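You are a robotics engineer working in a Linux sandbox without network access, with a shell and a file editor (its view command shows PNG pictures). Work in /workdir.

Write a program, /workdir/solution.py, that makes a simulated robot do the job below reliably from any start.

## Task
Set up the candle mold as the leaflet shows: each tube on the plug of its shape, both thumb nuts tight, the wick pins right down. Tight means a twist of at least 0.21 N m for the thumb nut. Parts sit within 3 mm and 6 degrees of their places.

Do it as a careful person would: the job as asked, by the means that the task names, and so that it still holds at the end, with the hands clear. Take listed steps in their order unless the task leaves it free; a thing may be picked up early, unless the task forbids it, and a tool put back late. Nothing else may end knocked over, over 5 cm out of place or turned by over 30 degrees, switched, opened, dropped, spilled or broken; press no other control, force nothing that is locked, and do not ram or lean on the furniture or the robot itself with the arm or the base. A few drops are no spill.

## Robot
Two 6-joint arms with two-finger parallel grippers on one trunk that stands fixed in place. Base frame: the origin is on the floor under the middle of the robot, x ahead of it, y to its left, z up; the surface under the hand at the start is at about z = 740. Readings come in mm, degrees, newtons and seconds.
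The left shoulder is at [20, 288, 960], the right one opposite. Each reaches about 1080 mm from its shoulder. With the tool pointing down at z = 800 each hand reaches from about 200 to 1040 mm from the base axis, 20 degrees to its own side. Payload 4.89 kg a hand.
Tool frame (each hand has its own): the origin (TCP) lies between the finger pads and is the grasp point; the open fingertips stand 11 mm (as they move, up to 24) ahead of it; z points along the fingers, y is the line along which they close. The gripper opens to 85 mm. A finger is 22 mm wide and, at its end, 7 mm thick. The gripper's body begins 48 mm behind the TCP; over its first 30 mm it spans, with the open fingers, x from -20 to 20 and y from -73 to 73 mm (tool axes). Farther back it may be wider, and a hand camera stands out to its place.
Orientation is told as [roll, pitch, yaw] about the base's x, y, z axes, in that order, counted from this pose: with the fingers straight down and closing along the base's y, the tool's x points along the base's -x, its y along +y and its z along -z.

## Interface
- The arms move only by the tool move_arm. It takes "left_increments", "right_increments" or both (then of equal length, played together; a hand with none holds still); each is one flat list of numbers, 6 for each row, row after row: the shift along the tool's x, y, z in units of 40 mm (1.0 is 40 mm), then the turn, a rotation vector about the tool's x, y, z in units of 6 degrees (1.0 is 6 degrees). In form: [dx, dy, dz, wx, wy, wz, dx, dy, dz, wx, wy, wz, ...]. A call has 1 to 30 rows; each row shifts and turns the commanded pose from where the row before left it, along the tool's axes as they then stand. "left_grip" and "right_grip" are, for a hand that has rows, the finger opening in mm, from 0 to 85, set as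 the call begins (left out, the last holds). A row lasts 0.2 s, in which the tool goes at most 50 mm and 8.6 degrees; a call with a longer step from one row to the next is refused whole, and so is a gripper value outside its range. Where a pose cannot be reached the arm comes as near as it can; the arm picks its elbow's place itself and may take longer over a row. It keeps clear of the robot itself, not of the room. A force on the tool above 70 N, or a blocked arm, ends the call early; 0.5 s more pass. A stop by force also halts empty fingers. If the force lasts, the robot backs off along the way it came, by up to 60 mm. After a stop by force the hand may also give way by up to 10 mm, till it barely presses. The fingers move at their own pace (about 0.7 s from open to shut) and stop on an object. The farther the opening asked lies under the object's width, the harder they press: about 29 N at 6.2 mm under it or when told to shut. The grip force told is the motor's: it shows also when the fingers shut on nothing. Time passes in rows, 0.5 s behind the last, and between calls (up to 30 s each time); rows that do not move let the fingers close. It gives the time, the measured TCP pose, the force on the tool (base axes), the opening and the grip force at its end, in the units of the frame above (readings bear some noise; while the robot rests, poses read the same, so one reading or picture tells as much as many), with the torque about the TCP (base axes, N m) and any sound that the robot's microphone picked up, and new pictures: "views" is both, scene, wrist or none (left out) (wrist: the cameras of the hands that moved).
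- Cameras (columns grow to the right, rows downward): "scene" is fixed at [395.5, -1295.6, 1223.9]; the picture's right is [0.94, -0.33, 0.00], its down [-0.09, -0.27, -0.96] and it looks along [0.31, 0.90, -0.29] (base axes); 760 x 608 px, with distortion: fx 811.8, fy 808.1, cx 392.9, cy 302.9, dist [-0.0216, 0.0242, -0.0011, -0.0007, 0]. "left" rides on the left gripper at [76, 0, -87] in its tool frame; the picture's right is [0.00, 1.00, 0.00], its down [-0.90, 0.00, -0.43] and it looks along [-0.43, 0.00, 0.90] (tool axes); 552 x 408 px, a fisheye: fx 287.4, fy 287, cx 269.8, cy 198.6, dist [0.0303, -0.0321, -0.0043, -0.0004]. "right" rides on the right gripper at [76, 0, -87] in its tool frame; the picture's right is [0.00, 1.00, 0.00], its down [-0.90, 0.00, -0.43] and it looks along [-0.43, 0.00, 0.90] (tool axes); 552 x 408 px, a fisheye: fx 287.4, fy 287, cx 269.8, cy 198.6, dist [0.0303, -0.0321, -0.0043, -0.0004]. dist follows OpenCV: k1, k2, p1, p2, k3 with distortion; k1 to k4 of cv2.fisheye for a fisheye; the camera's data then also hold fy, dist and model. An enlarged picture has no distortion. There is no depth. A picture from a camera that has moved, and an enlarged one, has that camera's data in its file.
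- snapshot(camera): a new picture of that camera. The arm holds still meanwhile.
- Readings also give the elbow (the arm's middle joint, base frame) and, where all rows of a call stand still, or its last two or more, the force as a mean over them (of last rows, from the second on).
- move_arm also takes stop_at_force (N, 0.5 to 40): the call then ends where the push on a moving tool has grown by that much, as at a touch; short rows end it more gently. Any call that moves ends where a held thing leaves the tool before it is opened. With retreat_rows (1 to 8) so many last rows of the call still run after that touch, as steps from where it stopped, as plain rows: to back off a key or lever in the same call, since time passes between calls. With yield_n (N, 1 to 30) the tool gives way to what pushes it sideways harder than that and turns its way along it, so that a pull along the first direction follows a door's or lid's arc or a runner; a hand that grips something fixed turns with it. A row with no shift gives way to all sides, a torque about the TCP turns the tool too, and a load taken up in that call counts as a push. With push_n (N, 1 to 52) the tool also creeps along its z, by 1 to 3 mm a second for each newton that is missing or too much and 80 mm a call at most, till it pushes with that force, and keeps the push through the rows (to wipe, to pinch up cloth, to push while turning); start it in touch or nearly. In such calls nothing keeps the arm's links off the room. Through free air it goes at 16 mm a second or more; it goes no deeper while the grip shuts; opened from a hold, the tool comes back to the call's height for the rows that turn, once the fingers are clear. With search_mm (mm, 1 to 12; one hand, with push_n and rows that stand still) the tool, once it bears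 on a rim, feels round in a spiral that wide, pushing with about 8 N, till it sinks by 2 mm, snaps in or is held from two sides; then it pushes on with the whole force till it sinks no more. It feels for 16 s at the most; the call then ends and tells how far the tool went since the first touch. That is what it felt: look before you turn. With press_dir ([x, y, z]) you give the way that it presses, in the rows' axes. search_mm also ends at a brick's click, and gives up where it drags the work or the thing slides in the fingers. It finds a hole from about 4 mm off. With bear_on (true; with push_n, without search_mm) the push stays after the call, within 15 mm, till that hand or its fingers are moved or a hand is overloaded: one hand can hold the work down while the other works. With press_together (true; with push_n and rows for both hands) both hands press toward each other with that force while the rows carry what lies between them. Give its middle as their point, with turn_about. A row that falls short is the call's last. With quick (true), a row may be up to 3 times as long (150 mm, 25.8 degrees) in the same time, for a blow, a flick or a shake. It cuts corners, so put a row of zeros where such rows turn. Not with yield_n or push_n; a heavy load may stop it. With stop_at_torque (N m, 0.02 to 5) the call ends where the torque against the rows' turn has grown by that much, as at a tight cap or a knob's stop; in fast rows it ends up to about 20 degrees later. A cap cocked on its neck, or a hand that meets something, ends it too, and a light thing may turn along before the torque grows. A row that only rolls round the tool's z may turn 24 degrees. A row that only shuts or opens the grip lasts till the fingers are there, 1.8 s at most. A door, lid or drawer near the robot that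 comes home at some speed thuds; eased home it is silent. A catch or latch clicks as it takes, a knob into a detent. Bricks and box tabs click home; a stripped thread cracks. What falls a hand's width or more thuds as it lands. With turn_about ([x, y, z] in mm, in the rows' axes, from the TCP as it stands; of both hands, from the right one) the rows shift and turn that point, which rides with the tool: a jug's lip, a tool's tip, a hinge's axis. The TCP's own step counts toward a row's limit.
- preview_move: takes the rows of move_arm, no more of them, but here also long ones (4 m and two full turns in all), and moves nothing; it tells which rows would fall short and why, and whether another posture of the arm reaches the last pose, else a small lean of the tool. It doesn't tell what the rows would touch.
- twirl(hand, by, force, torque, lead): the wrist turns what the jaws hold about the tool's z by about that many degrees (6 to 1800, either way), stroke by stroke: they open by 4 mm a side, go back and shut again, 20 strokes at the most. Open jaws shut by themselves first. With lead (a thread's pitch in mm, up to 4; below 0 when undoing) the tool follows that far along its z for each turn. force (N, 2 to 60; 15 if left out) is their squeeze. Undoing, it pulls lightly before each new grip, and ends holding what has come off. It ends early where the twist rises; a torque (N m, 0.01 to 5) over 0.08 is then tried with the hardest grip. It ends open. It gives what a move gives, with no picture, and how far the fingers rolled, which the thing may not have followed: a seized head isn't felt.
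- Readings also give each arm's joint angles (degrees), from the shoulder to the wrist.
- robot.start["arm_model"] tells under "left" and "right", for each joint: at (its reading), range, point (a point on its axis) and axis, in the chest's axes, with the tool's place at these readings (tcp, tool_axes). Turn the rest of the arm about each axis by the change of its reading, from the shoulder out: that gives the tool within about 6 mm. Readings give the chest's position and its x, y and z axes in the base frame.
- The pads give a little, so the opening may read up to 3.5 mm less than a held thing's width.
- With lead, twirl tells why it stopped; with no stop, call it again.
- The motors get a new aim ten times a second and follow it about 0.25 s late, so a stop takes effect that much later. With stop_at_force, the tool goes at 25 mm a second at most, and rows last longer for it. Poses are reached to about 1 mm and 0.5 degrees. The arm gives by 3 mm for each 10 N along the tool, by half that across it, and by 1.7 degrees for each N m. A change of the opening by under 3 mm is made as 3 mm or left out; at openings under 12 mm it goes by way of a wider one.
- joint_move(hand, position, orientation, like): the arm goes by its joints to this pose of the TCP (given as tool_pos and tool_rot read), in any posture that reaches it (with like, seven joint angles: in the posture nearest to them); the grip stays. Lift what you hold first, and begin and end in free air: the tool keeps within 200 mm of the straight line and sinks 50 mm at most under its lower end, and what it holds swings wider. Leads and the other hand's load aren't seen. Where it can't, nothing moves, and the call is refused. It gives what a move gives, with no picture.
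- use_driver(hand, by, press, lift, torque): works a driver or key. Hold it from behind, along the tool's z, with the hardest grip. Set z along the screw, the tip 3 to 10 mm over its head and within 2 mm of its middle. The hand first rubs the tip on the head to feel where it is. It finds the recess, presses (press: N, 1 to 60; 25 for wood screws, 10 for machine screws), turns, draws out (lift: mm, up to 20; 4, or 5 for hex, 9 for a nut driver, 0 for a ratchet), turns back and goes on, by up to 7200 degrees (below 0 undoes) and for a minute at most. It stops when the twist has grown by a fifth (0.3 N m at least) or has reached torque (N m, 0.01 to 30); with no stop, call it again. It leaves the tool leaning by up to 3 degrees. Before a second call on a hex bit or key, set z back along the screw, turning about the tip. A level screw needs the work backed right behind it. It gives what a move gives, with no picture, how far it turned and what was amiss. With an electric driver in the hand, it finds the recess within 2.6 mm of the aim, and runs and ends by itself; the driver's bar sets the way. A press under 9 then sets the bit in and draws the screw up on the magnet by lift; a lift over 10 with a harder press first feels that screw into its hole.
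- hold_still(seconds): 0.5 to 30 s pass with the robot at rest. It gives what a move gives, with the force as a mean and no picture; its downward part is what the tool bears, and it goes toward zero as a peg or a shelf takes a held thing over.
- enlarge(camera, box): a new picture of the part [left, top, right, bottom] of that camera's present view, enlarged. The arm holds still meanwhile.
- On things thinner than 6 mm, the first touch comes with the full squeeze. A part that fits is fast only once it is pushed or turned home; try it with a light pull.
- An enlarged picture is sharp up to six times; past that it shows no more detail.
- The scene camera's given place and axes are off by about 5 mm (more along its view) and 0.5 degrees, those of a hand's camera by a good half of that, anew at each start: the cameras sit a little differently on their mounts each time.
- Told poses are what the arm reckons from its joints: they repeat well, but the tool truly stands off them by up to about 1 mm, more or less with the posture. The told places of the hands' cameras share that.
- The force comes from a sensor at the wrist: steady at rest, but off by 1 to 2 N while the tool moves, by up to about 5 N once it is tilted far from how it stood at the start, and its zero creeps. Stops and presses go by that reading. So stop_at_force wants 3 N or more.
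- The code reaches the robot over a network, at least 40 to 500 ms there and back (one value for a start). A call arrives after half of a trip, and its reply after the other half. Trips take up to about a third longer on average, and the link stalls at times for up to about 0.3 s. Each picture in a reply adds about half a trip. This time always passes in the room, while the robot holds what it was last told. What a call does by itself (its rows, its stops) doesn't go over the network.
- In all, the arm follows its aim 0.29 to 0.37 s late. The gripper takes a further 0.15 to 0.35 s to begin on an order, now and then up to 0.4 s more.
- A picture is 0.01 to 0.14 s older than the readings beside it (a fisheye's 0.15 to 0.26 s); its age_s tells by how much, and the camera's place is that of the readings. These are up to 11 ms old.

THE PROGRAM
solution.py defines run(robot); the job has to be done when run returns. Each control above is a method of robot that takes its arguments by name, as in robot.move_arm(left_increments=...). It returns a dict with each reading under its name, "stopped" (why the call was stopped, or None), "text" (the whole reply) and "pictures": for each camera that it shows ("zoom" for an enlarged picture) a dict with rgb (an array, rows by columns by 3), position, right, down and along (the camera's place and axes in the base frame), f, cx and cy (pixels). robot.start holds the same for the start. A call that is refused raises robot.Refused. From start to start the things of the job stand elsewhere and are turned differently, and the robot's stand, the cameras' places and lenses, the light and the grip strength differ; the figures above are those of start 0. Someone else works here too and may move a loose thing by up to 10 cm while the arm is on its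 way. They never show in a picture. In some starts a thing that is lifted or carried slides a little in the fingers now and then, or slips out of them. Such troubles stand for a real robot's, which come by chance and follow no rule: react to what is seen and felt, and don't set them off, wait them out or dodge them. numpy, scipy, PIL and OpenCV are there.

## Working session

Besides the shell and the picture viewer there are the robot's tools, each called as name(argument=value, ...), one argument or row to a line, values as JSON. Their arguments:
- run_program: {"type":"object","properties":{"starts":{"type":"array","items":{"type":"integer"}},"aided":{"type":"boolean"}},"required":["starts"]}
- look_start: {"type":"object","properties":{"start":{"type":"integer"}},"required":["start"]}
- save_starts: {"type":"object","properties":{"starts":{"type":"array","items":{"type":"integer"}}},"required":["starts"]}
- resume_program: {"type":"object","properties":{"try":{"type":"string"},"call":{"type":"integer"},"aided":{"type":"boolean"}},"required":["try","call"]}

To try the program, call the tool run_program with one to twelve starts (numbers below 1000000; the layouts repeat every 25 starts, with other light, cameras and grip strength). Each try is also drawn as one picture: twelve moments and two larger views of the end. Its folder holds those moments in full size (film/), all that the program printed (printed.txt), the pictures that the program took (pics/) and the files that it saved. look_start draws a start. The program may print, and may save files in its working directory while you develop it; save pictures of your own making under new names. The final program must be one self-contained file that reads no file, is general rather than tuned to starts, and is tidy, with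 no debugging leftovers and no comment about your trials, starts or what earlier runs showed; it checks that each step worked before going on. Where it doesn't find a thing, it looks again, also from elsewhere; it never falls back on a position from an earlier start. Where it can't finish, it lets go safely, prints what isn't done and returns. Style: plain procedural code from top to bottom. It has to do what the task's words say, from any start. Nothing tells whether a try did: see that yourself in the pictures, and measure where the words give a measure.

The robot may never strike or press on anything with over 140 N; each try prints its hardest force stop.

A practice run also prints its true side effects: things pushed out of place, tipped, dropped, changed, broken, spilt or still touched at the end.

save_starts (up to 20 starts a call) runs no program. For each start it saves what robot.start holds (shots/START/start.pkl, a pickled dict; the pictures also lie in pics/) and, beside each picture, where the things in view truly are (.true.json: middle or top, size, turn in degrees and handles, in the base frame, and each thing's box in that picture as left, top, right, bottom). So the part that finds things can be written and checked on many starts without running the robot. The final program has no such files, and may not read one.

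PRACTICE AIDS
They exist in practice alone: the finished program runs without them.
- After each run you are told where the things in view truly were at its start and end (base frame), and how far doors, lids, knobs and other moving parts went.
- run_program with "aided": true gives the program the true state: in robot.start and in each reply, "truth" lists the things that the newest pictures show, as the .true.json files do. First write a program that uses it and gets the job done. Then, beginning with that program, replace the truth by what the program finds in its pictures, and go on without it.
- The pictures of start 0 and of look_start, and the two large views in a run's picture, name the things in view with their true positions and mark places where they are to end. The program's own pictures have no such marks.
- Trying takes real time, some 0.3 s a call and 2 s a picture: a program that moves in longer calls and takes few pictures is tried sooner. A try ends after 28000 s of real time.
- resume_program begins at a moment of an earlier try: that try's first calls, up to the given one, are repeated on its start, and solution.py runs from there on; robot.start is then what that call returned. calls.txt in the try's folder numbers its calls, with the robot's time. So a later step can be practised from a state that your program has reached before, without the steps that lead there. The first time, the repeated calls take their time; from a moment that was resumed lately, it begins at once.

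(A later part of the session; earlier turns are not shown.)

```bash
cd /workdir && cat src/50_arm.py src/60_look.py
```

```text
# ---------------------------------------------------------------- moving the arms

state = SimpleNamespace()


class Trouble(Exception):
    """A step went otherwise than planned."""


def call(control, **arguments):
    reply = getattr(state.robot, control)(**arguments)
    state.readings.update(reply)
    return reply


def play(hand, rows, **options):
    """Play rows of shifts (mm) and turns (degrees), and tell why the arm stopped short, if it did."""
    for first in range(0, len(rows), 30):
        options[f"{hand}_increments"] = (np.array(rows[first:first + 30]) / (40, 40, 40, 6, 6, 6)).ravel().tolist()
        stopped = call("move_arm", **options)["stopped"]
        if stopped:
            return stopped
    return None


def tool_of(hand):
    pose = frame(state.readings[f"{hand}_tool_pos"])
    pose[:3, :3] = Rotation.from_euler("xyz", state.readings[f"{hand}_tool_rot"], degrees=True).as_matrix()
    return pose @ frame(turn=(0, 180, 0))


def gap_of(hand):
    return state.readings[f"{hand}_finger_gap"]


def posture(hand, tool):
    """The arm at a tool pose: the reach it has to spare, the angle of its last joint, points along its wrist."""
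    side = 1 if hand == "left" else -1
    shoulder = np.array([60, 420 * side, 960])
    wrist = apply(tool, (0, 0, -242)) - shoulder
    radius = max(np.hypot(*wrist[:2]), 140)
    heading = np.arctan2(wrist[1], wrist[0]) + side * np.arcsin(134 / radius)
    across = np.array([-np.sin(heading), np.cos(heading), 0])
    outward = unit(np.cross(tool[:3, 2], across))
    links = wrist + np.array([(0, 0), (-100, 0), (-100, 67 * side), (-100, 134 * side)]) @ (outward, across)
    return SimpleNamespace(spare=817 - norm(links[-1]), wrist=links + shoulder,
                           last_joint=np.degrees(np.arctan2(outward @ tool[:3, 1], -outward @ tool[:3, 0])))


def reachable(hand, tool, spare=4):
    if tool[2, 2] > -0.45:
        return False
    arm = posture(hand, tool)
    return arm.spare > spare and abs(arm.last_joint) < 168


def path_between(hand, start, goal, step, turn):
    """Evenly spaced tool poses along a straight line, spinning the way round that the last joint allows."""
    ends = []
    for pose in (start, goal):
        axis = np.cross(UP, -pose[:3, 2])
        lean = unit(axis) * np.degrees(np.arctan2(norm(axis), -pose[2, 2]))
        ends.append(np.concatenate([pose[:3, 3], lean, [yaw_of(frame(turn=-lean) @ pose) + 180]]))
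    change = ends[1] - ends[0]
    wrist_turn = posture(hand, goal).last_joint - posture(hand, start).last_joint
    change[6] = wrap(change[6] + wrist_turn) - wrist_turn
    count = int(np.ceil(max(norm(change[:3]) / step, (norm(change[3:6]) + abs(change[6])) / turn, 1)))
    stages = [ends[0] + change * i / count for i in range(count + 1)]
    return [frame(stage[:3], stage[3:6]) @ pointing_down(0, 0, 0, stage[6]) for stage in stages]


def move(hand, *goals, step=40, turn=8, rest=0, grip=None, **options):
    """Take the tool through these poses, and tell why it stopped short, if it did."""
    poses = [tool_of(hand)]
    for goal in goals:
        poses += path_between(hand, poses[-1], goal, step, turn)[1:]
    changes = [inv(before) @ after for before, after in zip(poses, poses[1:])]
    if grip is not None:
        options[f"{hand}_grip"] = float(grip)
    return play(hand, [[*change[:3, 3], *turn_of(change)] for change in changes] + [[0] * 6] * rest, **options)


def snapshot(hand):
    picture = state.robot.snapshot(camera=hand)["pictures"][hand]
    return make_view(picture, tool_of(hand), gap_of(hand), state.mount[hand])


def lens_view(hand, tool, gap):
    """What the hand camera would take in from a tool pose; its image is not a new one."""
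    view = SimpleNamespace(**vars(state.lens[hand]))
    view.camera = tool @ state.mount[hand] @ inv(view.tool) @ view.camera
    view.tool, view.screens = tool, gripper_blocks(tool, gap)
    return view


def close_view(hand, points, margin=8.0, screens=()):
    """An enlarged picture of those points that are in sight, with a margin in mm round them."""
    view = lens_view(hand, tool_of(hand), gap_of(hand))
    points = points[in_sight(view, points, 2, screens)]
    if not len(points):
        return snapshot(hand)
    pixels, size = project(view, points), np.array(view.image.shape[1::-1])
    border = margin * view.focal[0] / norm(points - view.camera[:3, 3], axis=1).min()
    side = np.clip(np.ptp(pixels, axis=0).max() + 2 * border, 92, 300)
    corner = np.clip((pixels.min(axis=0) + pixels.max(axis=0) - side) / 2, 0, size - side)
    picture = state.robot.enlarge(camera=hand, box=[int(v) for v in (*corner, *corner + side)])["pictures"]["zoom"]
    return make_view(picture, tool_of(hand), gap_of(hand), state.mount[hand])


def load_blocks(hand, tool):
    """The blocks of the part in this hand, if there is one, at a tool pose."""
    part = state.held[hand]
    return solids(part.kind, tool @ part.in_hand) if part else []


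def outward_of(hand, tool):
    """The level direction in which the arm stretches to a tool pose."""
    return unit(tool[:3, 3] * (1, 1, 0) - (60, 420 if hand == "left" else -420, 0))


def leaned(hand, tool, lean):
    """The tool pose with its wrist leaned toward the arm, which lets it reach farther."""
    return frame(tool[:3, 3], np.cross(outward_of(hand, tool), UP) * lean) @ frame(-tool[:3, 3]) @ tool


def aloft(hand, tool):
    """The pose above a tool pose at which hand and load clear everything; it leans if need be."""
    for lean in range(0, 35, 4):
        pose = leaned(hand, tool, lean)
        lowest = bottom_of(gripper_blocks(pose, 0) + load_blocks(hand, pose))
        pose = raised(pose, max(0, TABLE + STUD_TOP + (28 if state.held[hand] else 18) - lowest))
        if posture(hand, pose).spare > 4:
            break
    return pose


def travel(hand, goal, grip=None):
    """Go up, across and down to a pose, feeling for obstacles on the way down; a short step is made straight."""
    if tool_of(OTHER[hand])[0, 3] > 450:
        park(OTHER[hand])
    above, stopped = aloft(hand, goal), None
    near = norm((goal - tool_of(hand))[:2, 3]) < 12 and norm(turn_of(inv(goal) @ tool_of(hand))) < 10
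    if not near:
        stopped = move(hand, aloft(hand, tool_of(hand)), above, step=25, rest=1, grip=grip)
    if not stopped and (near or norm(above - goal) > 0.01):
        stopped = move(hand, goal, step=10, turn=3, rest=1, grip=grip, stop_at_force=8)
    if stopped:
        raise Trouble(stopped)


def park(hand):
    move(hand, aloft(hand, tool_of(hand)), pointing_down(400, 480 if hand == "left" else -480, 1080))


def set_gap(hand, gap):
    move(hand, grip=gap, rest=1)


def settle(hand, goal, probes):
    """Bring the probes (tool frame) right over their places; the arm only takes steps of 1 mm and 0.5 degrees."""
    for attempt in range(10):
        tool = tool_of(hand)
        miss = apply(goal, probes) - apply(tool, probes)
        askew = abs(turn_of(goal @ inv(tool))).max() > 0.3 + 0.03 * attempt
        if not askew and norm(miss[:, :2], axis=1).max() < 0.4 + 0.05 * attempt and abs(miss[:, 2]).max() < 2:
            return
        stopped = move(hand, goal if askew else frame(miss.mean(axis=0)) @ tool, step=10, turn=3, stop_at_force=8)
        if stopped:
            raise Trouble(stopped)


def lower(hand, height, force, step=10):
    """Go straight down till the TCP is at a height or the hand feels a push, and tell how far it fell short."""
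    tool = tool_of(hand)
    move(hand, raised(tool, height - tool[2, 3]), step=step, stop_at_force=force)
    return tool_of(hand)[2, 3] - height


def lift(hand, height):
    stopped = move(hand, raised(tool_of(hand), height), step=8)
    if stopped:
        raise Trouble(stopped)


# ---------------------------------------------------------------- looking for parts and measuring them

STATIONS = (("right", 660, -480, 0), ("right", 660, -150, 0), ("right", 850, -450, 150), ("right", 840, -130, 165),
            ("left", 660, 170, 0), ("left", 845, 150, -165))
LEAST_SHARE = {"base": 0.45, "seal": 0.33, "bar": 0.45, "nut": 0.45, "pin": 0.35, **dict.fromkeys(TUBES, 0.44)}


def edge_points(kind, pose, eye):
    return apply(pose, outline(kind, apply(inv(pose), eye))[0])


def shown(view, kind, pose):
    """The share of a part's outline that a view takes in."""
    return in_sight(view, edge_points(kind, pose, view.camera[:3, 3]), 6).mean()


def best_views(views, kind, pose):
    """Up to three views that show a part well, the fullest and nearest first."""
    def merit(view):
        return shown(view, kind, pose) ** 3 / norm(view.camera[:3, 3] - pose[:3, 3]) ** 2
    views = sorted(views, key=merit, reverse=True)
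    return [view for view in views[:3] if merit(view) >= 0.45 * merit(views[0])]


def stack_blocks(base_pose):
    """The blocks of the parts on the mold, for any pose of the base."""
    shift = base_pose @ inv(state.base.pose)
    return [block for part in state.parts if part.where == "mold" for block in solids(part.kind, shift @ part.pose)]


def middle_of(kind, pose):
    """A part's frame, shifted to the middle of the zone where it is gripped."""
    return pose @ frame((0, 0, np.mean(GRIP_ZONE[kind]) if kind in GRIP_ZONE else 0))


def slack_of(kind, pose):
    """How far a rough pose of a part may be off, along and about the part's axes."""
    if kind in (*PLATES, "base"):
        return {"seal": (12, 8, 8, 6, 4, 3), "bar": (14, 8, 5, 2, 4, 3), "base": (10, 10, 3, 0.5, 0.5, 3)}[kind]
    spin = 10 if SIDES.get(kind) else 0.01
    if lean_of(pose) > 45:
        return (5, 2, 6, 10 if kind == "pin" else 2, 10, spin / 5)
    if pose[2, 3] > TABLE + 20:
        return (6, 6, 5, 4, 4, spin)
    return (6, 6, 2, 1.5, 1.5, spin) if kind == "pin" else (6, 6, 2, 0.4, 0.4, spin)


def recognise(views, kind, groups):
    """Of each group of guesses, the one that fits the pictures best; the best match of all comes first."""
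    found = []
    for guesses in groups:
        chosen = best_views(views, kind, guesses[0])
        screens = stack_blocks(guesses[0]) if kind == "base" else ()

        def refit(pose, among):
            return fit(kind, pose, among, slack_of(kind, pose), 10, middle_of(kind, pose), screens)

        match = max((refit(guess, chosen[:1]) for guess in guesses), key=lambda match: match.support)
        chosen = best_views(views, kind, match.pose)
        if kind == "pin" and fallen(match.pose):
            match = refit(match.pose, chosen)
        match.share = np.mean([fit(kind, match.pose, [view], (5, 5, 4, 1, 0.5, 1), 8, screens=screens).share for view in chosen])
        found.append(match)
    return sorted(found, key=lambda match: -match.share)


def within_reach(hand, tool, spare=8):
    """The tool pose, drawn toward the arm as far as is needed to reach it."""
    while posture(hand, tool).spare < spare:
        tool = frame(outward_of(hand, tool) * -5) @ tool
    return tool


def survey():
    """Pictures of the whole work area; each survey looks from other places than the one before."""
    shift = frame(((0, 0, 0), (-50, 60, 30), (30, -70, 0), (-110, -40, 60))[state.surveys % 4])
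    state.surveys += 1
    views = {hand: [] for hand in HANDS}
    for hand, x, y, yaw in STATIONS:
        station = within_reach(hand, shift @ pointing_down(x, y, 1050, yaw))
        travel(hand, station, grip=None if state.held[hand] else 85)
        views[hand].append(snapshot(hand))
        views[hand][-1].screens += load_blocks(hand, tool_of(hand))
    return views


def calibrate(hand):
    """Find where the camera truly sits on the hand, by looking at the base while the hand turns and shifts."""
    centre = within_reach(hand, pointing_down(*state.base.pose[:2, 3], 1000))
    straight = centre @ frame(turn=(0, 0, -posture(hand, centre).last_joint))
    views = []
    for turn, shift in ((-115, 0), (115, 0), (0, 0), (0, 100)):
        travel(hand, straight @ frame((shift, 0, 0), (0, 0, turn)))
        views.append(close_view(hand, edge_points("base", state.base.pose, tool_of(hand)[:3, 3]), 15))
    match = fit("base", level(state.base.pose), views, (8, 8, 0.05, 0.3, 0.3, 1.5), 12, mount_slack=(3, 3, 3, 0.4, 0.4, 0.4))
    if match.share < 0.5:
        raise Trouble("the base is not where it was seen")
    state.mount[hand] = match.mount @ state.mount[hand]
    state.base.pose = match.pose


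def screens_for(hand, tool, target):
    """What may hide a part from the hand camera: the load and the other parts."""
    blocks = load_blocks(hand, tool)
    for part in state.parts:
        if part.where == "mold" and (target.where != "mold" or part.order > target.order):
            blocks += solids(part.kind, part.pose)
    return [(pose, half + 1) for pose, half in blocks]


def shift_mold(shift):
    for part in (state.base, *state.parts):
        if part.where == "mold":
            part.pose = shift @ part.pose


def viewpoint(hand, kind, pose, near, probes, target):
    """The tool pose, turned like `near` and not far from it, whose picture pins down some points of a part best."""
    def doubt(tool):
        view = lens_view(hand, tool, gap_of(hand))
        eye = view.camera[:3, 3]
        points, tangent = outline(kind, apply(inv(pose), eye))[:2]
        points, tangent = apply(pose, points), tangent @ pose[:3, :3].T
        seen = in_sight(view, points, 12, screens_for(hand, tool, target))
        edges = SimpleNamespace(points=points[seen], across=unit(np.cross(points - eye, tangent))[seen])
        terms = motion_terms(edges, pose) * (1000 / norm(edges.points - eye, axis=1))[:, None]
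        spread = inv(terms.T @ terms + 0.01 * np.eye(6))
        ends = SimpleNamespace(points=np.repeat(probes, 3, axis=0), across=np.tile(np.eye(3), (len(probes), 1)))
        levers = motion_terms(ends, pose)
        return np.sqrt(np.trace(levers @ spread @ levers.T) / len(probes)) + 0.001 * norm(tool - near)
    options = [frame(pose[:3, :3] @ (x, y, z)) @ aloft(hand, near)
               for x in (-80, -40, 0, 40, 80) for y in (-70, -35, 0, 35, 70) for z in (0, 50)]
    return min((tool for tool in options if reachable(hand, tool)), key=doubt, default=aloft(hand, near))


def look_at(hand, kind, guesses, margin=8.0, screens=()):
    """An enlarged picture that takes in a part at any of these poses."""
    eye = lens_view(hand, tool_of(hand), 0).camera[:3, 3]
    return close_view(hand, np.vstack([edge_points(kind, guess, eye) for guess in guesses]), margin, screens)


def best_fit(kind, guesses, views, slack=None, reach=8, about=None, screens=()):
    """Fit a part to close pictures, beginning with each of the guesses till one leads to a clear match."""
    look = "bar over mold" if kind == "bar" and guesses[0][2, 3] > TABLE + 60 else kind
    matches = []
    for guess in guesses:
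        doubt, pivot = (slack, about) if slack else (slack_of(kind, guess), middle_of(kind, guess))
        for scale in (1.0, 0.5):
            matches.append(fit(look, guess, views, np.multiply(doubt, scale), reach * scale, pivot, screens))
            if kind in PLATES and lean_of(guess) < 45:
                # The long sides of a plate match even where it is shifted along them.
                matches[-1].share *= ramp(matches[-1].firmness, -0.04, 0.1)
        if max(match.share for match in matches) > 0.75:
            break
    return max(matches, key=lambda match: match.share)


def measure(hand, kind, guess, slack, reach, screens=(), margin=8.0):
    return best_fit(kind, [guess], [look_at(hand, kind, [guess], margin, screens)], slack, reach, screens=screens)


def stances(kind, pose):
    """The ways in which a part may truly lie that seems to be at a pose."""
    middle = middle_of(kind, pose)
    if kind in PLATES:
        ways = [pose, level(pose), raised(level(pose), REST_HEIGHT)]
        if kind == "seal":
            ways += [pose @ END_FOR_END, pose @ TURNED_OVER, pose @ TURNED_OVER @ END_FOR_END]
        else:
            ways.append(level(pose) @ ON_ITS_SIDE)
        return [way @ frame((shift, 0, 0)) for shift in (0, -22, 22, -44, 44) for way in ways]
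    if kind == "nut":
        return [pose, *nut_stances(frame(middle[:3, 3] - UP * np.interp(pose[2, 2], (-1, 0, 1), (6, 14, 10))))]
    if kind == "pin" and fallen(pose):
        return [raised(middle @ frame(turn=(pitch, 0, 0)) @ inv(middle) @ pose, height)
                for height in (0, -6, 6) for pitch in (0, -10, 10)]
    return [pose]


def measure_loose(hand, part, hover):
    """Measure a part before it is taken: from just above, or from two sides if it has fallen or was missed."""
    kind, guesses = part.kind, stances(part.kind, part.pose)
    middle, views, places = middle_of(kind, part.pose)[:3, 3], [], [hover]
    if fallen(part.pose) or part.failed:
        centre = apply(solids(kind, part.pose)[0][0], (0, 0, 0))
        above = pointing_down(*centre, np.degrees(np.arctan2(-hover[0, 1], hover[1, 1])))
        places = [within_reach(hand, aloft(hand, above @ frame((-30, side, 0)))) for side in (-35, 35)]
    for place in places:
        travel(hand, place, grip=WIDTH[kind] + 25)
        screens = screens_for(hand, place, part)
        views.append(look_at(hand, kind, guesses, screens=screens))
    match = best_fit(kind, guesses, views, screens=screens)
    if match.share < (0.4 if len(views) == 1 else 0.33):
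        part.where = "lost"
        state.misses.append(middle)
        raise Trouble(f"the {NAMES[kind]} is not where it was seen")
    part.pose = match.pose


def measure_target(hand, target, near, probes):
    """Measure the base, or the bar on it, from close to the tool pose that will work on it."""
    shift_mold(level(state.base.pose) @ inv(state.base.pose))
    travel(hand, viewpoint(hand, target.kind, target.pose, near, probes, target))
    match = measure(hand, target.kind, target.pose, (4, 4, 0.5, 0.15, 0.15, 1.5), 8,
                    screens=screens_for(hand, tool_of(hand), target))
    if match.share < 0.4:
        state.stale = True
        raise Trouble(f"the {NAMES[target.kind]} is not where it was seen")
    shift_mold(match.pose @ inv(target.pose))


def squash_of(part):
    """The scaling of a held part: the rubber seal gives to the width between the fingers."""
    return np.diag([1, gap_of(part.hand) / WIDTH["seal"] if part.kind == "seal" else 1, 1, 1])


def measure_load(hand):
    """Measure how the part sits in the fingers, as it may have slid or tipped in them, and hand back the picture."""
    part, tool = state.held[hand], tool_of(hand)
    squashed = squash_of(part)
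    floor, top = GRIP_ZONE[part.kind]
    guesses = [raised(tool @ frame(turn=(0, tip, 0)), -slide) @ part.in_hand @ squashed
               for tip in (0, -5, 5) for slide in np.arange(0, top - floor, 5)]
    kind = "whole pin" if part.kind == "pin" else part.kind
    view = look_at(hand, kind, guesses)
    match = best_fit(kind, guesses, [view], (3, 1, 3, 3, 3, 1), 6, about=tool)
    if match.share < 0.3:
        raise Trouble(f"the {NAMES[part.kind]} is not in the fingers as it should be")
    part.in_hand = inv(tool) @ match.pose @ inv(squashed)
    return view


def find_base(views):
    matches = recognise(views, "base", upright_guesses(views, "base") + [[state.base.pose]] * bool(state.calibrated))
    if not matches or matches[0].share < LEAST_SHARE["base"]:
        raise Trouble("the base is not to be seen")
    pose = matches[0].pose
    flip = pose[:3, 0] @ state.base.pose[:3, 0] < 0
    shift_mold(level(pose @ frame(turn=(0, 0, 180 * flip))) @ inv(state.base.pose))


def find_loose_parts(views):
    """Give each loose part the best match of its kind that no other part explains."""
    loose, ranked = [part for part in state.parts if part.where in ("table", "lost")], []
    for kind in dict.fromkeys(part.kind for part in loose):
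        groups, alike = upright_guesses(views, kind), [part for part in loose if part.kind == kind]
        if state.surveys > 1 and any(part.where == "lost" or fallen(part.pose) for part in alike):
            groups += fallen_guesses(views, kind) + [[part.pose] for part in alike]
        for match in recognise(views, kind, groups):
            middle = middle_of(kind, match.pose)[:3, 3]
            if match.share > LEAST_SHARE[kind]:
                ranked.append((match.share - sum(0.15 for miss in state.misses if norm(miss - middle) < 12),
                               kind, match.pose, middle))
    for part in loose:
        part.where = "lost"
    for _, kind, pose, middle in sorted(ranked, key=lambda entry: -entry[0]):
        wanted = [part for part in loose if part.kind == kind and part.where == "lost"]
        known = [block for part in state.parts if part.where in ("table", "mold") for block in solids(part.kind, part.pose)]
        if wanted and all(distance_to(block, middle) > 1 for block in known):
            wanted[0].pose, wanted[0].where = pose, "table"


def find_parts():
    """Survey the table and bring the places of the base and of all loose parts up to date."""
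    views = survey()
    find_base(views["right"] + views["left"])
    for hand in reversed(HANDS):
        if hand not in state.calibrated:
            calibrate(hand)
            state.calibrated.add(hand)
            views[hand] = [remounted(view, state.mount[hand]) for view in views[hand]]
    find_loose_parts(views["right"] + views["left"])
    state.room = free_room(views["right"] + views["left"])
    state.pin_holes = state.pin_holes or [part.pose for part in state.parts if part.kind == "pin"
                                          and part.where == "table" and not fallen(part.pose)]
    state.stale = False
```

```bash
cd /workdir && cat src/70_plan.py
```

```text
# ---------------------------------------------------------------- choosing grips

SEAT = {"seal": BASE_TOP, "bar": BASE_TOP + SEAL_PLATE + TUBE_HEIGHT, "nut": 118.0,
        "pin": BASE_TOP + SEAL_PLATE + TUBE_HEIGHT + BAR_HEIGHT + PIN_HEAD - PIN_LENGTH,
        **dict.fromkeys(TUBES, BASE_TOP + SEAL_PLATE)}
ENTRY = {"seal": STUD_TOP, "bar": STUD_TOP, "nut": STUD_TOP, "pin": SEAT["bar"] + BAR_HEIGHT,
         **dict.fromkeys(TUBES, BASE_TOP + SEAL_TOP)}
WIDTH = {"seal": 58.0, "bar": 24.0, "nut": 29.0, "pin": 15.0, **dict.fromkeys(TUBES, 50.0)}
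GRIP_ZONE = {"seal": (1.2, SEAL_PLATE), "bar": (2.5, BAR_HEIGHT), "nut": (4.5, NUT_HEIGHT),
             "pin": (PIN_LENGTH - PIN_HEAD + 3, PIN_LENGTH), **dict.fromkeys(TUBES, (45.0, TUBE_HEIGHT))}
PLAY, WRIST_RADIUS = 12.0, 55.0
DETOUR, COLLISION = 40.0, 300.0


def opening(width):
    return min(85.0, width + PLAY)


@cache
def gripper_points(gap):
    """Points on the hand's surface (tool frame) for any opening from this one down by PLAY."""
    half, tip = gap / 2, fingertip(gap - PLAY)
    slices = [((-11, 11), (half - 4, half + 7), tip), ((-11, 11), (half, half + 13.5), tip - 5),
              ((-11, 11), (half, half + 13.5), tip - 20), ((-14, 14), (half, half + 22), tip - 36),
              ((-19, 19), (half - 10, half + 32), tip - 45), ((-20, 20), (0, max(half + 32, 62)), -48),
              ((-20, 20), (0, max(half + 32, 69)), -62), ((-57, 100), (0, 20), -80), ((-38, 38), (0, 38), -100),
              ((-60, 60), (0, 60), -185)]
    points = np.vstack([np.stack(np.meshgrid(*[np.linspace(low, high, int((high - low) / (7 if z > -70 else 14)) + 2)
                                               for low, high in (x, y)], [z]), -1).reshape(-1, 3) for x, y, z in slices])
    return np.vstack([points, points * (1, -1, 1)])


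def crowding(hand, tool, width, blocks):
    """A cost that grows as the hand or the wrist comes near things, and is large where it would hit one."""
    points, wrist = apply(tool, gripper_points(opening(width))), posture(hand, tool).wrist
    cost = COLLISION * (min(points[:, 2].min(), wrist[:, 2].min() - WRIST_RADIUS) < TABLE - 2)
    for block in blocks:
        room = distance_to(block, wrist).min() - WRIST_RADIUS
        if distance_to(block, tool[:3, 3]) < 200:
            room = min(room, distance_to(block, points).min())
        cost += max(0.0, 8 - room) * 0.5 + COLLISION * (room < -1)
    return cost


def strain(hand, tool):
    """A cost that grows as the arm nears the end of its reach or of its last joint."""
    arm = posture(hand, tool)
    return max(0, 30 - arm.spare) / 10 + abs(arm.last_joint) / 200


def room_at(points):
    return sample(state.room, (points[None, :, :2] - WORK_AREA[0]) / CELL)


def obstacles(without):
    blocks = solids("base", state.base.pose) + [box(hole, (-28, -28, -6), (28, 28, 30)) for hole in state.pin_holes]
    for part in state.parts:
        if part is not without and part.where in ("table", "mold"):
            blocks += solids(part.kind, part.pose)
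            if part.kind == "bar":
                blocks.append(box(part.pose, (-140, -12, TABLE - part.pose[2, 3]), (140, 12, 0)))
    return blocks


def grip_on(kind, x, spin, tilt, roll=0):
    """A tool pose in an upright part's frame, with the pads on the part's grip zone."""
    (floor, top), width = GRIP_ZONE[kind], WIDTH[kind]
    pose = pointing_down(0, 0, 0, spin) @ frame(turn=(roll, tilt, 0))
    tip_height = floor + 9 * abs(pose[2, 0]) + 0.3 * width * abs(pose[2, 1])
    middle = np.array([x, 0, min((floor + top) / 2, floor + 15)])
    pose[:3, 3] = middle + pose[:3, 2] * ((middle[2] - tip_height) / -pose[2, 2] - fingertip(width))
    return pose


def grips(kind, pose):
    """The ways to take an upright part: cost, the tool's pose in the part's frame, the width between the pads.

    The thin seal is best taken with the fingertips below it, where there is room for them.
    """
    shifts, rolls = ((0, -20, 20, -35, 35), (0, -4, 4)) if kind in PLATES else ((0,), (0,))
    tilts = (0, -8, -15, -22, -30) if kind == "pin" else (0, -8, 8, -15, 15, -22, 22, -30, 30)
    depths = {0, np.clip(pose[2, 3] - TABLE - 2, 0, 6) * (kind == "seal")}
    return [(abs(x) / 8 + abs(tilt) / 4 + 3 * abs(roll) - depth, raised(grip_on(kind, x, spin, tilt, roll), -depth), WIDTH[kind])
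            for x in shifts for tilt in tilts for roll in rolls for spin in spins(kind) for depth in depths]


def sweeps(kind, pose):
    """The ways to begin a sideways push with shut fingers that lays a leaning plate flat, as grips of no width."""
    middle, half = solids(kind, pose)[0]
    breadth, on_edge = abs(inv(level(pose)) @ middle)[1, 1:3] @ half[1:], lean_of(pose) > 60
    height = (middle[2, 3] - half[1] / 3 if on_edge else TABLE + BASE_TOP + 2) + fingertip(0)
    ways = [standing(*middle[:2, 3], height, yaw_of(pose) + side) for side in (0, 180)]
    return [(COLLISION / 2 + abs(x) / 8 - room_at(apply(way, np.linspace(*STUD_ENDS, 7) + (0, 75, 0))).mean(),
             inv(pose) @ way @ pointing_down(x, -breadth - 21, 0, spin), 0)
            for way in ways if on_edge or way[:3, 1] @ pose[:3, 2] * pose[2, 2] > 0
            for x in (0, -30, 30, -60, 60) for spin in range(0, 360, 90)]


def upturned_seal_grip(x, spin, tilt):
    """A deep, leaning grip from the seal's underside; the plugs keep it off the table."""
    return TURNED_OVER @ raised(grip_on("seal", x, spin, tilt), -5)


def fallen_grips(kind, pose):
    """The ways to take a fallen part.  Fingers that lean along it by 45 degrees can turn it up; others only carry it.

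    Each hold tells its cost, a point on the part's axis, the heading of the lean, how far back from the
    point and under it the fingers' lowest corner goes, and the part's width there.
    """
    if kind in PLATES:
        return grips(kind, pose) if pose[2, 2] > 0 else [
            (abs(x) / 8, upturned_seal_grip(x, spin, tilt), WIDTH[kind])
            for x in (-20, 20, -35, 35, -50, 50) for spin in spins(kind) for tilt in (-30, 30)]
    top = np.degrees(np.arctan2(pose[1, 2], pose[0, 2]))
    if kind in TUBES:
        width = 58 if kind == "hex" else 50
        holds = [(29 - back, TUBE_HEIGHT / 2, top + end, back, 16, width) for back in (29, 15) for end in (0, 180)]
        holds += [(DETOUR, TUBE_HEIGHT / 2, top + side, 8, 0, TUBE_HEIGHT) for side in (-90, 90)]
    elif kind == "pin":
        holds = [(0, PIN_LENGTH - PIN_HEAD / 2, top + end, 7, 6, WIDTH[kind]) for end in (0, 180)]
        holds += [(5, along, top + end, 7, 2 + along / 35, 4) for along in (70, 52, 35, 20) for end in (0, 180)]
    elif pose[2, 2] < -0.7:
        holds = [(0, 10, heading, 4, 4.5, WIDTH[kind]) for heading in range(0, 360, 20)]
    else:
        holds = [(0, 10, top, 7, 12, WIDTH[kind])]
    return [(cost + lean / 15 * (1 + camera_under / 90) + DETOUR * (lean < 45 and kind != "pin"),
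             inv(pose) @ standing(*apply(pose, (0, 0, along)), heading)
             @ frame((np.interp(lean, (0, 45), (min(back, 11), back)), 0, -under), (0, lean, 0))
             @ pointing_down(-11, 0, fingertip(width), camera_under), width)
            for cost, along, heading, back, under, width in holds for lean in (45, 30, 15, 0) for camera_under in (0, 180)]


def spins(kind):
    """The turns about its axis that leave a part's gripped faces as they were."""
    step = {"seal": 180, "bar": 180, "hex": 60, "square": 90}.get(kind, 15)
    return range(0, 360, step)


def place_of(part, spin, height):
    """A part's pose at its place on the mold, turned by spin, with its underside at a height over the base's."""
    x = part.slot
    if part.kind in TUBES:
        x = PLUG_X[part.kind] * np.sign(state.base.pose[:3, 0] @ state.parts[0].pose[:3, 0])
    return state.base.pose @ standing(x, 0, height, spin)


def tips_on(kind, in_hand):
    """The height of the hand's lowest point over the underside of the part that it holds."""
    return apply(inv(in_hand), gripper_points(opening(WIDTH[kind])))[:, 2].min()


def tool_to_seat(part, spin, in_hand):
    """The tool pose at which a part is let go: on its seat, or as near as the fingertips allow."""
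    return place_of(part, spin, SEAT[part.kind] + max(0, -tips_on(part.kind, in_hand))) @ inv(in_hand)


def slant_of(in_hand):
    """The angle by which a held part is off upright while the fingers point down."""
    return np.degrees(np.arccos(np.clip(-in_hand[2, 2], -1, 1)))


def may_be_laid(kind, in_hand):
    return kind != "pin" or slant_of(in_hand) > 38


def placing(hand, part, in_hand):
    """The cost and the spin with which a hand best puts a part that it holds like this in its place.

    The spin is None where the part has to be laid on the table and taken anew.
    """
    best = (DETOUR if may_be_laid(part.kind, in_hand) else np.inf, None)
    if part.kind != "pin" and slant_of(in_hand) > 40:
        return best
    blocks = obstacles(part)
    for spin in spins(part.kind):
        seated = tool_to_seat(part, spin, in_hand)
        hover = place_of(part, spin, ENTRY[part.kind] + 12) @ inv(in_hand)
        if reachable(hand, seated) and reachable(hand, hover):
            cost = strain(hand, hover)
            if cost < best[0]:
                best = min(best, (cost + crowding(hand, seated, WIDTH[part.kind], blocks), spin), key=lambda option: option[0])
    return best


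def similar(grip, other):
    return norm(grip[:3, 3] - other[:3, 3]) < 12 and abs(grip[:3, 1] @ other[:3, 1]) > 0.9


def choose_grip(part, hands=HANDS):
    """The best way to take a part and put it in its place; its cost is infinite if there is none."""
    blocks, options = obstacles(part), []
    ways = (fallen_grips if fallen(part.pose) else grips)(part.kind, part.pose)
    if part.kind in PLATES and lean_of(part.pose) > 12:
        ways += sweeps(part.kind, part.pose)
    for cost, grip, width in ways:
        cost += sum(15 for failed in part.failed if similar(grip, failed))
        for hand in hands:
            tool = part.pose @ grip
            if reachable(hand, tool) and reachable(hand, raised(tool, 55), 1):
                options.append(SimpleNamespace(cost=cost + strain(hand, raised(tool, 55)), hand=hand, grip=grip, width=width))
    best, known = SimpleNamespace(cost=np.inf), {}
    for option in sorted(options, key=lambda option: option.cost):
        if option.cost < best.cost:
            option.cost += crowding(option.hand, part.pose @ option.grip, option.width, blocks)
        if option.cost < best.cost:
            key = option.hand, *inv(option.grip)[:3, 2:].round(2).flat
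            if key not in known:
                known[key] = placing(option.hand, part, inv(option.grip))[0]
            option.cost += known[key]
            best = min(best, option, key=lambda option: option.cost)
    return best


def resting(part, spot):
    """The pose in which a held part can be laid on a spot: as near to upright as the hand can turn it."""
    slant, down = slant_of(part.in_hand), part.in_hand[2, :2]
    if part.kind in PLATES or (part.kind != "pin" and not 53 < slant < 143):
        return spot if slant < 90 else nut_stances(spot)[1]
    step = 360 / SIDES[part.kind] if SIDES.get(part.kind) else 1
    spin = step * round((-90 - np.degrees(np.arctan2(down[1], down[0]))) / step)
    height, along, pitch = {"pin": (5, PIN_LENGTH / 2, -3), "nut": (14, 10, 0)}.get(part.kind, (25, TUBE_HEIGHT / 2, 0))
    return lying(spot, height, along, 0, pitch) @ standing(0, 0, 0, spin)


def choose_spot(part):
    """The tool pose that lays the held part on bare table, where it is handy for the next grip."""
    hand, blocks = part.hand, obstacles(part)
    axis = np.linspace(*STUD_ENDS, 7) if part.kind in PLATES else np.zeros((1, 3))

    def awkwardness(place):
        room = room_at(apply(place, axis)).min()
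        spare = posture(hand, pointing_down(*place[:2, 3], TABLE + 60)).spare
        return (max(0, 110 - room) / 5 + COLLISION * (room < 35) + max(0, 200 - spare) / 10
                + norm(place[:3, 3] - state.base.pose[:3, 3]) / 50)

    places = [standing(*spot, TABLE, yaw) for _, _, spot in peaks(state.room, 45, 60, 40) for yaw in range(0, 360, 30)]
    options = []
    for place in sorted(places, key=awkwardness)[:36]:
        tool = resting(part, place) @ inv(part.in_hand)
        if reachable(hand, tool, 30):
            laid = SimpleNamespace(**{**vars(part), "pose": tool @ part.in_hand, "failed": []})
            cost = awkwardness(place) + strain(hand, tool) + crowding(hand, tool, part.width, blocks)
            options.append((cost + choose_grip(laid).cost, tool))
    return min(options, key=lambda option: option[0], default=(0, part.pose @ inv(part.in_hand)))[1]


def choose_swing(nut):
    """The hand, its pose at the start of a stroke (about the nut's foot) and the stroke that turn a nut best."""
    foot, blocks, options = standing(*nut.pose[:3, 3]), obstacles(nut), []
    for hand in HANDS:
        middle = posture(hand, pointing_down(*nut.pose[:3, 3])).last_joint
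        for tilt in (0, -8, -15, -22, -30):
            for half in range(10, 121 if tilt else 151, 10):
                ends = [grip_on("nut", 0, middle + side * half, tilt) for side in (1, -1)]
                if not all(reachable(hand, raised(foot @ end, 12)) and crowding(hand, foot @ end, nut.width, blocks) < COLLISION
                           for end in ends):
                    break
                options.append((half + tilt + (hand == nut.hand) - strain(hand, foot @ ends[0]), hand, ends[0], 2 * half))
    if not options:
        raise Trouble("a nut is out of reach")
    return max(options, key=lambda option: option[0])[1:]
```

```bash
cd /workdir && cat src/80_job.py
```

```text
# ---------------------------------------------------------------- taking parts and putting them in place

def holds(hand, part):
    give = 25 if part.kind == "seal" else 3.5
    return state.readings[f"{hand}_grasp_force"] > 1.5 and -3.5 < part.width - gap_of(hand) < give


def plan_grip(part, hands):
    plan = choose_grip(part, hands)
    if np.isinf(plan.cost):
        part.where = "lost"
        raise Trouble(f"the {NAMES[part.kind]} is out of reach")
    return plan


def sweep(part, hand, start):
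    """Push a leaning plate sideways, so that it lies down; one that stands on edge tips only if the push rises."""
    across = level(part.pose)[:3, 1]
    way = across * np.sign(across @ (part.pose - start)[:3, 3])
    travel(hand, start, grip=0)
    move(hand, frame(55 * way + 30 * UP * (lean_of(part.pose) > 60)) @ start, step=10, stop_at_force=10)
    part.where = "lost"


def rise(hand):
    """Draw the load straight up.  One that has caught on something is put back rather than dragged off with it."""
    part, start = state.held[hand], tool_of(hand)
    heights = np.arange(aloft(hand, start)[2, 3] - start[2, 3], 0, -5)
    goal = next((raised(start, height) for height in heights if reachable(hand, raised(start, height), 1)), start)
    stopped = move(hand, goal, step=8, stop_at_force=6)
    if stopped and holds(hand, part):
        lower(hand, start[2, 3] - 8, 12)
        part.pose, part.where = tool_of(hand) @ part.in_hand, "table"
        release(part)
    return stopped


def take(part):
    """Measure a part, close the fingers on it, lift it and look how it sits in them."""
    plan, seemed = plan_grip(part, HANDS), part.pose
    measure_loose(plan.hand, part, raised(part.pose @ plan.grip, 55))
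    if fallen(part.pose) or norm(turn_of(inv(seemed) @ part.pose)) > 20:
        plan = plan_grip(part, [plan.hand])
    hand, grip, width = plan.hand, plan.grip, plan.width
    part.width = width
    tool = part.pose @ grip
    part.failed.append(grip)
    if not width:
        sweep(part, hand, tool)
        raise Trouble(f"the {NAMES[part.kind]} does not lie flat")
    travel(hand, raised(tool, 38), grip=opening(width))
    blocked = lower(hand, tool[2, 3], 5) > 2.5
    if not blocked:
        set_gap(hand, 0)
    if blocked or not holds(hand, part):
        set_gap(hand, opening(width))
        raise Trouble(f"the fingers did not close on the {NAMES[part.kind]}")
    part.in_hand, part.hand, part.where, part.tries = inv(grip), hand, "hand", 0
    if part.kind in TUBES and slant_of(part.in_hand) > 90:
        other_end_up = frame((0, 0, TUBE_HEIGHT), (180, 0, 0))
        part.pose, part.in_hand = part.pose @ other_end_up, part.in_hand @ other_end_up
    state.held[hand] = part
    if part.kind in PLATES and norm((part.pose - state.base.pose)[:2, 3]) < 10:
        # A plate that sits askew on the studs comes free once it is level.
        move(hand, standing(*part.pose[:3, 3], yaw_of(part.pose)) @ grip, turn=1, stop_at_force=10)
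    lift(hand, 8)
    if rise(hand):
        raise Trouble(f"the {NAMES[part.kind]} did not come up")
    travel(hand, aloft(hand, tool_of(hand)))
    measure_load(hand)
    on_tips = tips_on(part.kind, part.in_hand) > GRIP_ZONE[part.kind][0] + 4
    if part.kind in PLATES and on_tips and len(part.failed) == 1:
        lay_down(part, back=True)
        raise Trouble(f"the {NAMES[part.kind]} has slid to the fingertips")
    part.failed = []


def release(part):
    state.held[part.hand] = None
    set_gap(part.hand, opening(part.width))
    lift(part.hand, 40)


def lay_down(part, back=False):
    """Set the held part on the table, on a free spot or back where it came from, and let go once it rests."""
    hand = part.hand
    tool = choose_spot(part) if may_be_laid(part.kind, part.in_hand) and not back else part.pose @ inv(part.in_hand)
    travel(hand, raised(tool, 25))
    lower(hand, tool[2, 3] - 8, 4)
    part.pose, part.where = tool_of(hand) @ part.in_hand, "table"
    release(part)


def hand_over(seal):
    """Hold the upturned seal on end and let the other hand take it from the side of the plugs."""
    giver, taker, held_at = seal.hand, OTHER[seal.hand], inv(seal.in_hand)
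    facing_taker = frame((540, 0, 1070), (-90 if taker == "left" else 90, 0, 0))
    stand = min((facing_taker @ standing(0, 0, 0, end) for end in (-90, 90)), key=lambda stand: (stand @ held_at)[2, 2])
    beside = -25 * np.sign(apply(held_at, (0, 0, fingertip(seal.width)))[0])
    grip = min((raised(grip_on("seal", beside, spin, 45), -4) for spin in spins("seal")), key=lambda grip: (stand @ grip)[2, 2])
    travel(giver, raised(tool_of(giver), stand[2, 3] - tool_of(giver)[2, 3]))
    stopped = move(giver, stand @ held_at, step=25, turn=6, rest=1)
    stopped = stopped or move(taker, stand @ grip @ frame((0, 0, -70)), step=25, turn=6, rest=1, grip=opening(seal.width))
    match = measure(taker, "seal", stand @ squash_of(seal), (5, 5, 5, 3, 3, 3), 8)
    if stopped or match.share < 0.3 or move(taker, match.pose @ inv(squash_of(seal)) @ grip, step=10, stop_at_force=6):
        raise Trouble("the seal could not be handed over")
    set_gap(taker, 0)
    if not holds(taker, seal):
        raise Trouble("the fingers did not close on the seal")
    seal.hand, seal.in_hand, state.held[giver], state.held[taker] = taker, inv(grip), None, seal
    set_gap(giver, 85)
    park(giver)
    measure_load(taker)


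def wiggle(hand, radius, twist):
    """Circle and twist the load under a light push, so that it drops past the edge on which it has caught."""
    centre = tool_of(hand)
    goals = [frame(centre[:3, 3] + radius * np.array([np.cos(phase), np.sin(phase), 0]),
                   (0, 0, twist * np.sin(2 * phase))) @ frame(-centre[:3, 3]) @ centre
             for phase in np.linspace(0, 2 * np.pi, 25)[1:]]
    move(hand, *goals, centre, push_n=4, press_dir=(-centre[2, :3]).tolist())


def true_up(part, spin):
    """Look how a plate on the studs has shifted in the fingers, and bring it level and in line with them again."""
    measure_load(part.hand)
    height = apply(inv(state.base.pose) @ tool_of(part.hand) @ part.in_hand, STUD_ENDS)[:, 2].max()
    move(part.hand, place_of(part, spin, height) @ inv(part.in_hand), turn=1, stop_at_force=8)


def feed_down(part, spin):
    """Lower the held part to its seat, working it past what it catches on."""
    hand, kind = part.hand, part.kind
    for radius in (0.8, 0.8, 0.8, 1.4, 1.4, 2.0, None):
        short = lower(hand, tool_to_seat(part, spin, part.in_hand)[2, 3] - 6, 5) - 6
        if not holds(hand, part):
            part.pose = raised(tool_of(hand) @ part.in_hand, -short)
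            raise Trouble(f"the {NAMES[kind]} left the fingers")
        if short < {"bar": 2, "pin": 3}.get(kind, 4.5):
            return
        if radius:
            wiggle(hand, radius, 0.9 if kind in PLATES else 0)
        if radius and kind in PLATES and holds(hand, part):
            true_up(part, spin)
    raise Trouble(f"the {NAMES[kind]} did not go down")


def gauge_pin(part, place):
    """Measure a held pin against the bare table, and feel on the bar how far it stands out of the fingers."""
    hand, (along, across) = part.hand, state.base.pose[:3, :2].T
    hover = place @ inv(part.in_hand)
    along, across = along * np.sign(along @ -outward_of(hand, hover)), across * np.sign(across @ -hover[:3, 0])
    far, near = (raised(frame(across * aside) @ hover, 25) for aside in (70, -125))
    travel(hand, far if reachable(hand, far) else within_reach(hand, near, 3))
    view = measure_load(hand)
    beside = frame(along * 12) @ place @ inv(part.in_hand)
    travel(hand, raised(beside, 4))
    if lower(hand, beside[2, 3] - 18, 3, step=2) < 1:
        raise Trouble("the wick pin's point did not meet the bar")
    error = (tool_of(hand) @ part.in_hand)[2, 3] - state.base.pose[2, 3] - ENTRY["pin"]
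    lift(hand, 8)
    guess = raised(view.tool @ part.in_hand, -error)
    part.in_hand = inv(view.tool) @ best_fit("whole pin", [guess], [view], (4, 4, 0.3, 2, 2, 0.01), 6, guess).pose


def put(part, spin):
    """Lower the held part onto its place and let go of it there."""
    hand, kind = part.hand, part.kind
    probes = STUD_ENDS if kind in PLATES else np.zeros((1, 3))

    def tool_at(height):
        return place_of(part, spin, height) @ inv(part.in_hand)

    hover = ENTRY[kind] + 8
    target = next(other for other in state.parts if other.kind == "bar") if kind == "pin" else state.base
    measure_target(hand, target, tool_at(hover), apply(place_of(part, spin, hover), probes))
    if kind == "pin":
        gauge_pin(part, place_of(part, spin, hover))
    else:
        travel(hand, within_reach(hand, tool_at(hover + 25 * (kind in TUBES)), 3))
        measure_load(hand)
    settle(hand, tool_at(hover), apply(part.in_hand, probes))
    feed_down(part, spin)
    part.pose, part.where = place_of(part, spin, SEAT[kind]), "mold"
    release(part)


def inspect(part):
    """Look whether a part that was let go sits in its place."""
    hand = part.hand
    slack = (1, 1, 5, 0.5, 0.5, 0.01) if part.kind in ("pin", "nut") else (2, 2, 4, 3, 2, 2)
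    match = measure(hand, part.kind, part.pose, slack, 6, screens=screens_for(hand, tool_of(hand), part))
    offset = inv(part.pose) @ match.pose
    if match.share < 0.35:
        part.where = "lost"
    elif norm(offset[:3, 3]) > 3 or lean_of(offset) > (1.5 if part.kind in PLATES else 4):
        part.pose, part.where = match.pose, "table"
    if part.where != "mold":
        raise Trouble(f"the {NAMES[part.kind]} does not sit in its place")


def recover():
    """After a trouble: note what has left the fingers, and lift the hands clear."""
    for hand in HANDS:
        part = state.held[hand]
        if part and holds(hand, part):
            rise(hand)
        if state.held[hand] and not holds(hand, part):
            part.where, state.held[hand] = "lost", None
        if not state.held[hand] and state.readings[f"{hand}_grasp_force"] > 1.5:
            set_gap(hand, opening(gap_of(hand)))
        move(hand, aloft(hand, tool_of(hand)), step=10, turn=3)


def persist(step, *arguments):
    """Do a step; after a trouble get clear, look again where need be, and try anew."""
    for attempts_left in reversed(range(12)):
        try:
            if state.stale:
                find_parts()
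            return step(*arguments)
        except Trouble:
            if not attempts_left:
                raise
            recover()


def next_part(parts):
    """Of one step's parts, the first that is not yet in place; one that is hemmed in waits for the others."""
    waiting = [part for part in parts if part.where != "mold"]
    for part in waiting:
        if part.where == "hand":
            return part
    if any(part.where == "lost" for part in waiting):
        find_parts()
    seen = [part for part in waiting if part.where == "table"]
    if not seen:
        raise Trouble(f"a {NAMES[waiting[0].kind]} is not to be seen")
    return next((part for part in seen if choose_grip(part).cost < COLLISION), seen[0])


def install(parts):
    """Bring one more part to its place; one that has fallen over is first turned up again, grip by grip."""
    part = next_part(parts)
    for _ in range(4):
        if part.where == "table":
            take(part)
        if part.kind == "seal" and slant_of(part.in_hand) > 90:
            hand_over(part)
        spin = placing(part.hand, part, part.in_hand)[1]
        part.tries += 1
        if spin is not None and part.tries <= 3:
            put(part, spin)
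            return inspect(part)
        lay_down(part)
    raise Trouble(f"the {NAMES[part.kind]} cannot be brought to its place")


# ---------------------------------------------------------------- the thumb nuts

PITCH, NUT_SEAT = 1.25, SEAT["bar"] + BAR_HEIGHT
SNUG, TIGHT_ENOUGH, TIGHT = 0.12, 0.235, 0.32


def swing(hand, grip, angle, step, **options):
    """Turn the hand clockwise about the axis of the nut that it holds by this grip."""
    nut, before = inv(grip), tool_of(hand)
    if lean_of(grip) > 1:
        options["turn_about"], step = nut[:3, 3].tolist(), min(step, 8)
    count = int(np.ceil(abs(angle) / step))
    stopped = play(hand, [[0, 0, 0, *nut[:3, 2].round(6) * -angle / count]] * count, **options)
    if stopped and "torque" not in stopped:
        raise Trouble(stopped)
    return (turn_of(before @ inv(tool_of(hand)))[2] + 20) % 360 - 20, bool(stopped)


def twist_on(hand, nut):
    """The wrist's torque reading about a nut's axis."""
    lever = (tool_of(hand)[:3, 3] - nut.pose[:3, 3]) / 1000
    return state.readings[f"{hand}_torque"][2] + np.cross(lever, state.readings[f"{hand}_contact_force"])[2]


def measure_nut(hand, nut):
    """Measure a nut on its stud, and tell how far it is from the bar."""
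    match = measure(hand, "nut", nut.pose, (3, 3, 3, 0.3, 0.3, 0.01), 5, margin=10)
    if match.share < 0.4:
        state.stale = True
        raise Trouble("a nut is not where it was seen")
    nut.pose = match.pose
    return nut.pose[2, 3] - state.base.pose[2, 3] - NUT_SEAT


def approach_nut(nut):
    hand, grip, stroke = choose_swing(nut)
    travel(hand, aloft(hand, standing(*nut.pose[:3, 3]) @ grip), grip=WIDTH["nut"] + PLAY)
    return hand, grip, stroke


def grasp_nut(hand, grip, nut):
    """Close the fingers on a nut, and tell the torque reading from just before."""
    start = standing(*nut.pose[:3, 3]) @ grip
    if tool_of(hand)[2, 3] > start[2, 3] + 8:
        move(hand, raised(start, 22), step=10, turn=3)
    settle(hand, start, inv(grip)[None, :3, 3])
    idle = twist_on(hand, nut)
    set_gap(hand, 0)
    if not holds(hand, nut):
        raise Trouble("the fingers did not close on a nut")
    return idle


def run_down(nut, clearance):
    """Screw a nut down till it is that near the bar, or snug on it."""
    hand, grip, stroke = approach_nut(nut)
    for _ in range(int(3000 / stroke) + 4):
        left_over = measure_nut(hand, nut)
        if clearance and left_over < clearance + 0.4:
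            return lift(hand, 25)
        grasp_nut(hand, grip, nut)
        angle = min(stroke, (left_over - clearance) / PITCH * 360) if clearance else stroke
        angle, resisted = swing(hand, grip, angle, 24, yield_n=3, stop_at_torque=SNUG)
        set_gap(hand, WIDTH["nut"] + 9)
        if resisted and left_over - angle / 360 * PITCH < 2:
            return lift(hand, 25)
        swing(hand, grip, -angle, 24)
    raise Trouble("a nut does not come down")


def tighten(nut):
    """Turn a nut on in short steps till it stands the full twist, or the fingers slip on it once it is tight enough."""
    hand, grip, stroke = approach_nut(nut)
    peak, step = 0.0, 13.0
    for _ in range(int(1000 / stroke) + 2):
        measure_nut(hand, nut)
        idle, angle, done = grasp_nut(hand, grip, nut), 0.0, False
        while not done and angle < stroke - 5:
            step = min(step, stroke - angle)
            swing(hand, grip, step, 16, yield_n=3)
            twist = twist_on(hand, nut) - idle
            angle, peak = angle + step, max(peak, twist)
            done = twist > TIGHT or (peak > TIGHT_ENOUGH and twist < peak - 0.15)
            step = np.clip((TIGHT_ENOUGH - peak) * 400, 13, 47)
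        set_gap(hand, WIDTH["nut"] + 9)
        if done:
            return lift(hand, 25)
        swing(hand, grip, -angle, 24)
    raise Trouble("a nut does not get tight")


def clamp(first, second):
    """Bring the nuts down and tighten them by turns, so that the bar stays level."""
    persist(run_down, first, 2)
    persist(run_down, second, 0)
    for nut in (first, second, first):
        persist(tighten, nut)


# ---------------------------------------------------------------- the job

def begin(robot):
    state.robot, state.readings = robot, dict(robot.start)
    state.mount = {hand: np.eye(4) for hand in HANDS}
    state.held = dict.fromkeys(HANDS)
    state.lens = {hand: make_view(robot.start["pictures"][hand], tool_of(hand), 85, np.eye(4)) for hand in HANDS}
    state.calibrated, state.surveys, state.stale = set(), 0, True
    state.pin_holes, state.misses = [], []
    state.base = SimpleNamespace(kind="base", order=0, where="mold", pose=np.eye(4))
    places = [("seal", 0), *((tube, 0) for tube in TUBES), ("bar", 0), ("nut", -STUD_X), ("nut", STUD_X),
              *(("pin", x) for x in PLUG_X.values())]
    state.parts = [SimpleNamespace(kind=kind, order=order, slot=slot, where="lost", pose=np.eye(4), failed=[],
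                                   width=WIDTH[kind])
                   for order, (kind, slot) in enumerate(places, 1)]


def let_go():
    """Put down whatever is still held, and take both hands clear of the work."""
    for hand in HANDS:
        try:
            recover()
            if state.held[hand]:
                lay_down(state.held[hand])
        except (Trouble, state.robot.Refused) as trouble:
            print(f"Could not put down what the {hand} hand holds: {trouble}")
    for hand in HANDS:
        park(hand)


def run(robot):
    begin(robot)
    seal, tubes, bar, nuts, pins = ([part for part in state.parts if part.kind in kinds]
                                    for kinds in (["seal"], TUBES, ["bar"], ["nut"], ["pin"]))
    tight = False
    try:
        for parts in (seal, tubes, bar, nuts):
            for _ in parts:
                persist(install, parts)
        clamp(*nuts)
        tight = True
        for _ in pins:
            persist(install, pins)
        print("The mold is set up.")
    except (Trouble, robot.Refused) as trouble:
        missing = ", ".join(NAMES[part.kind] for part in state.parts if part.where != "mold") or "nothing"
        print(f"Stopped: {trouble}. Not in place: {missing}. The thumb nuts are {'' if tight else 'not '}tight.")
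    let_go()
```

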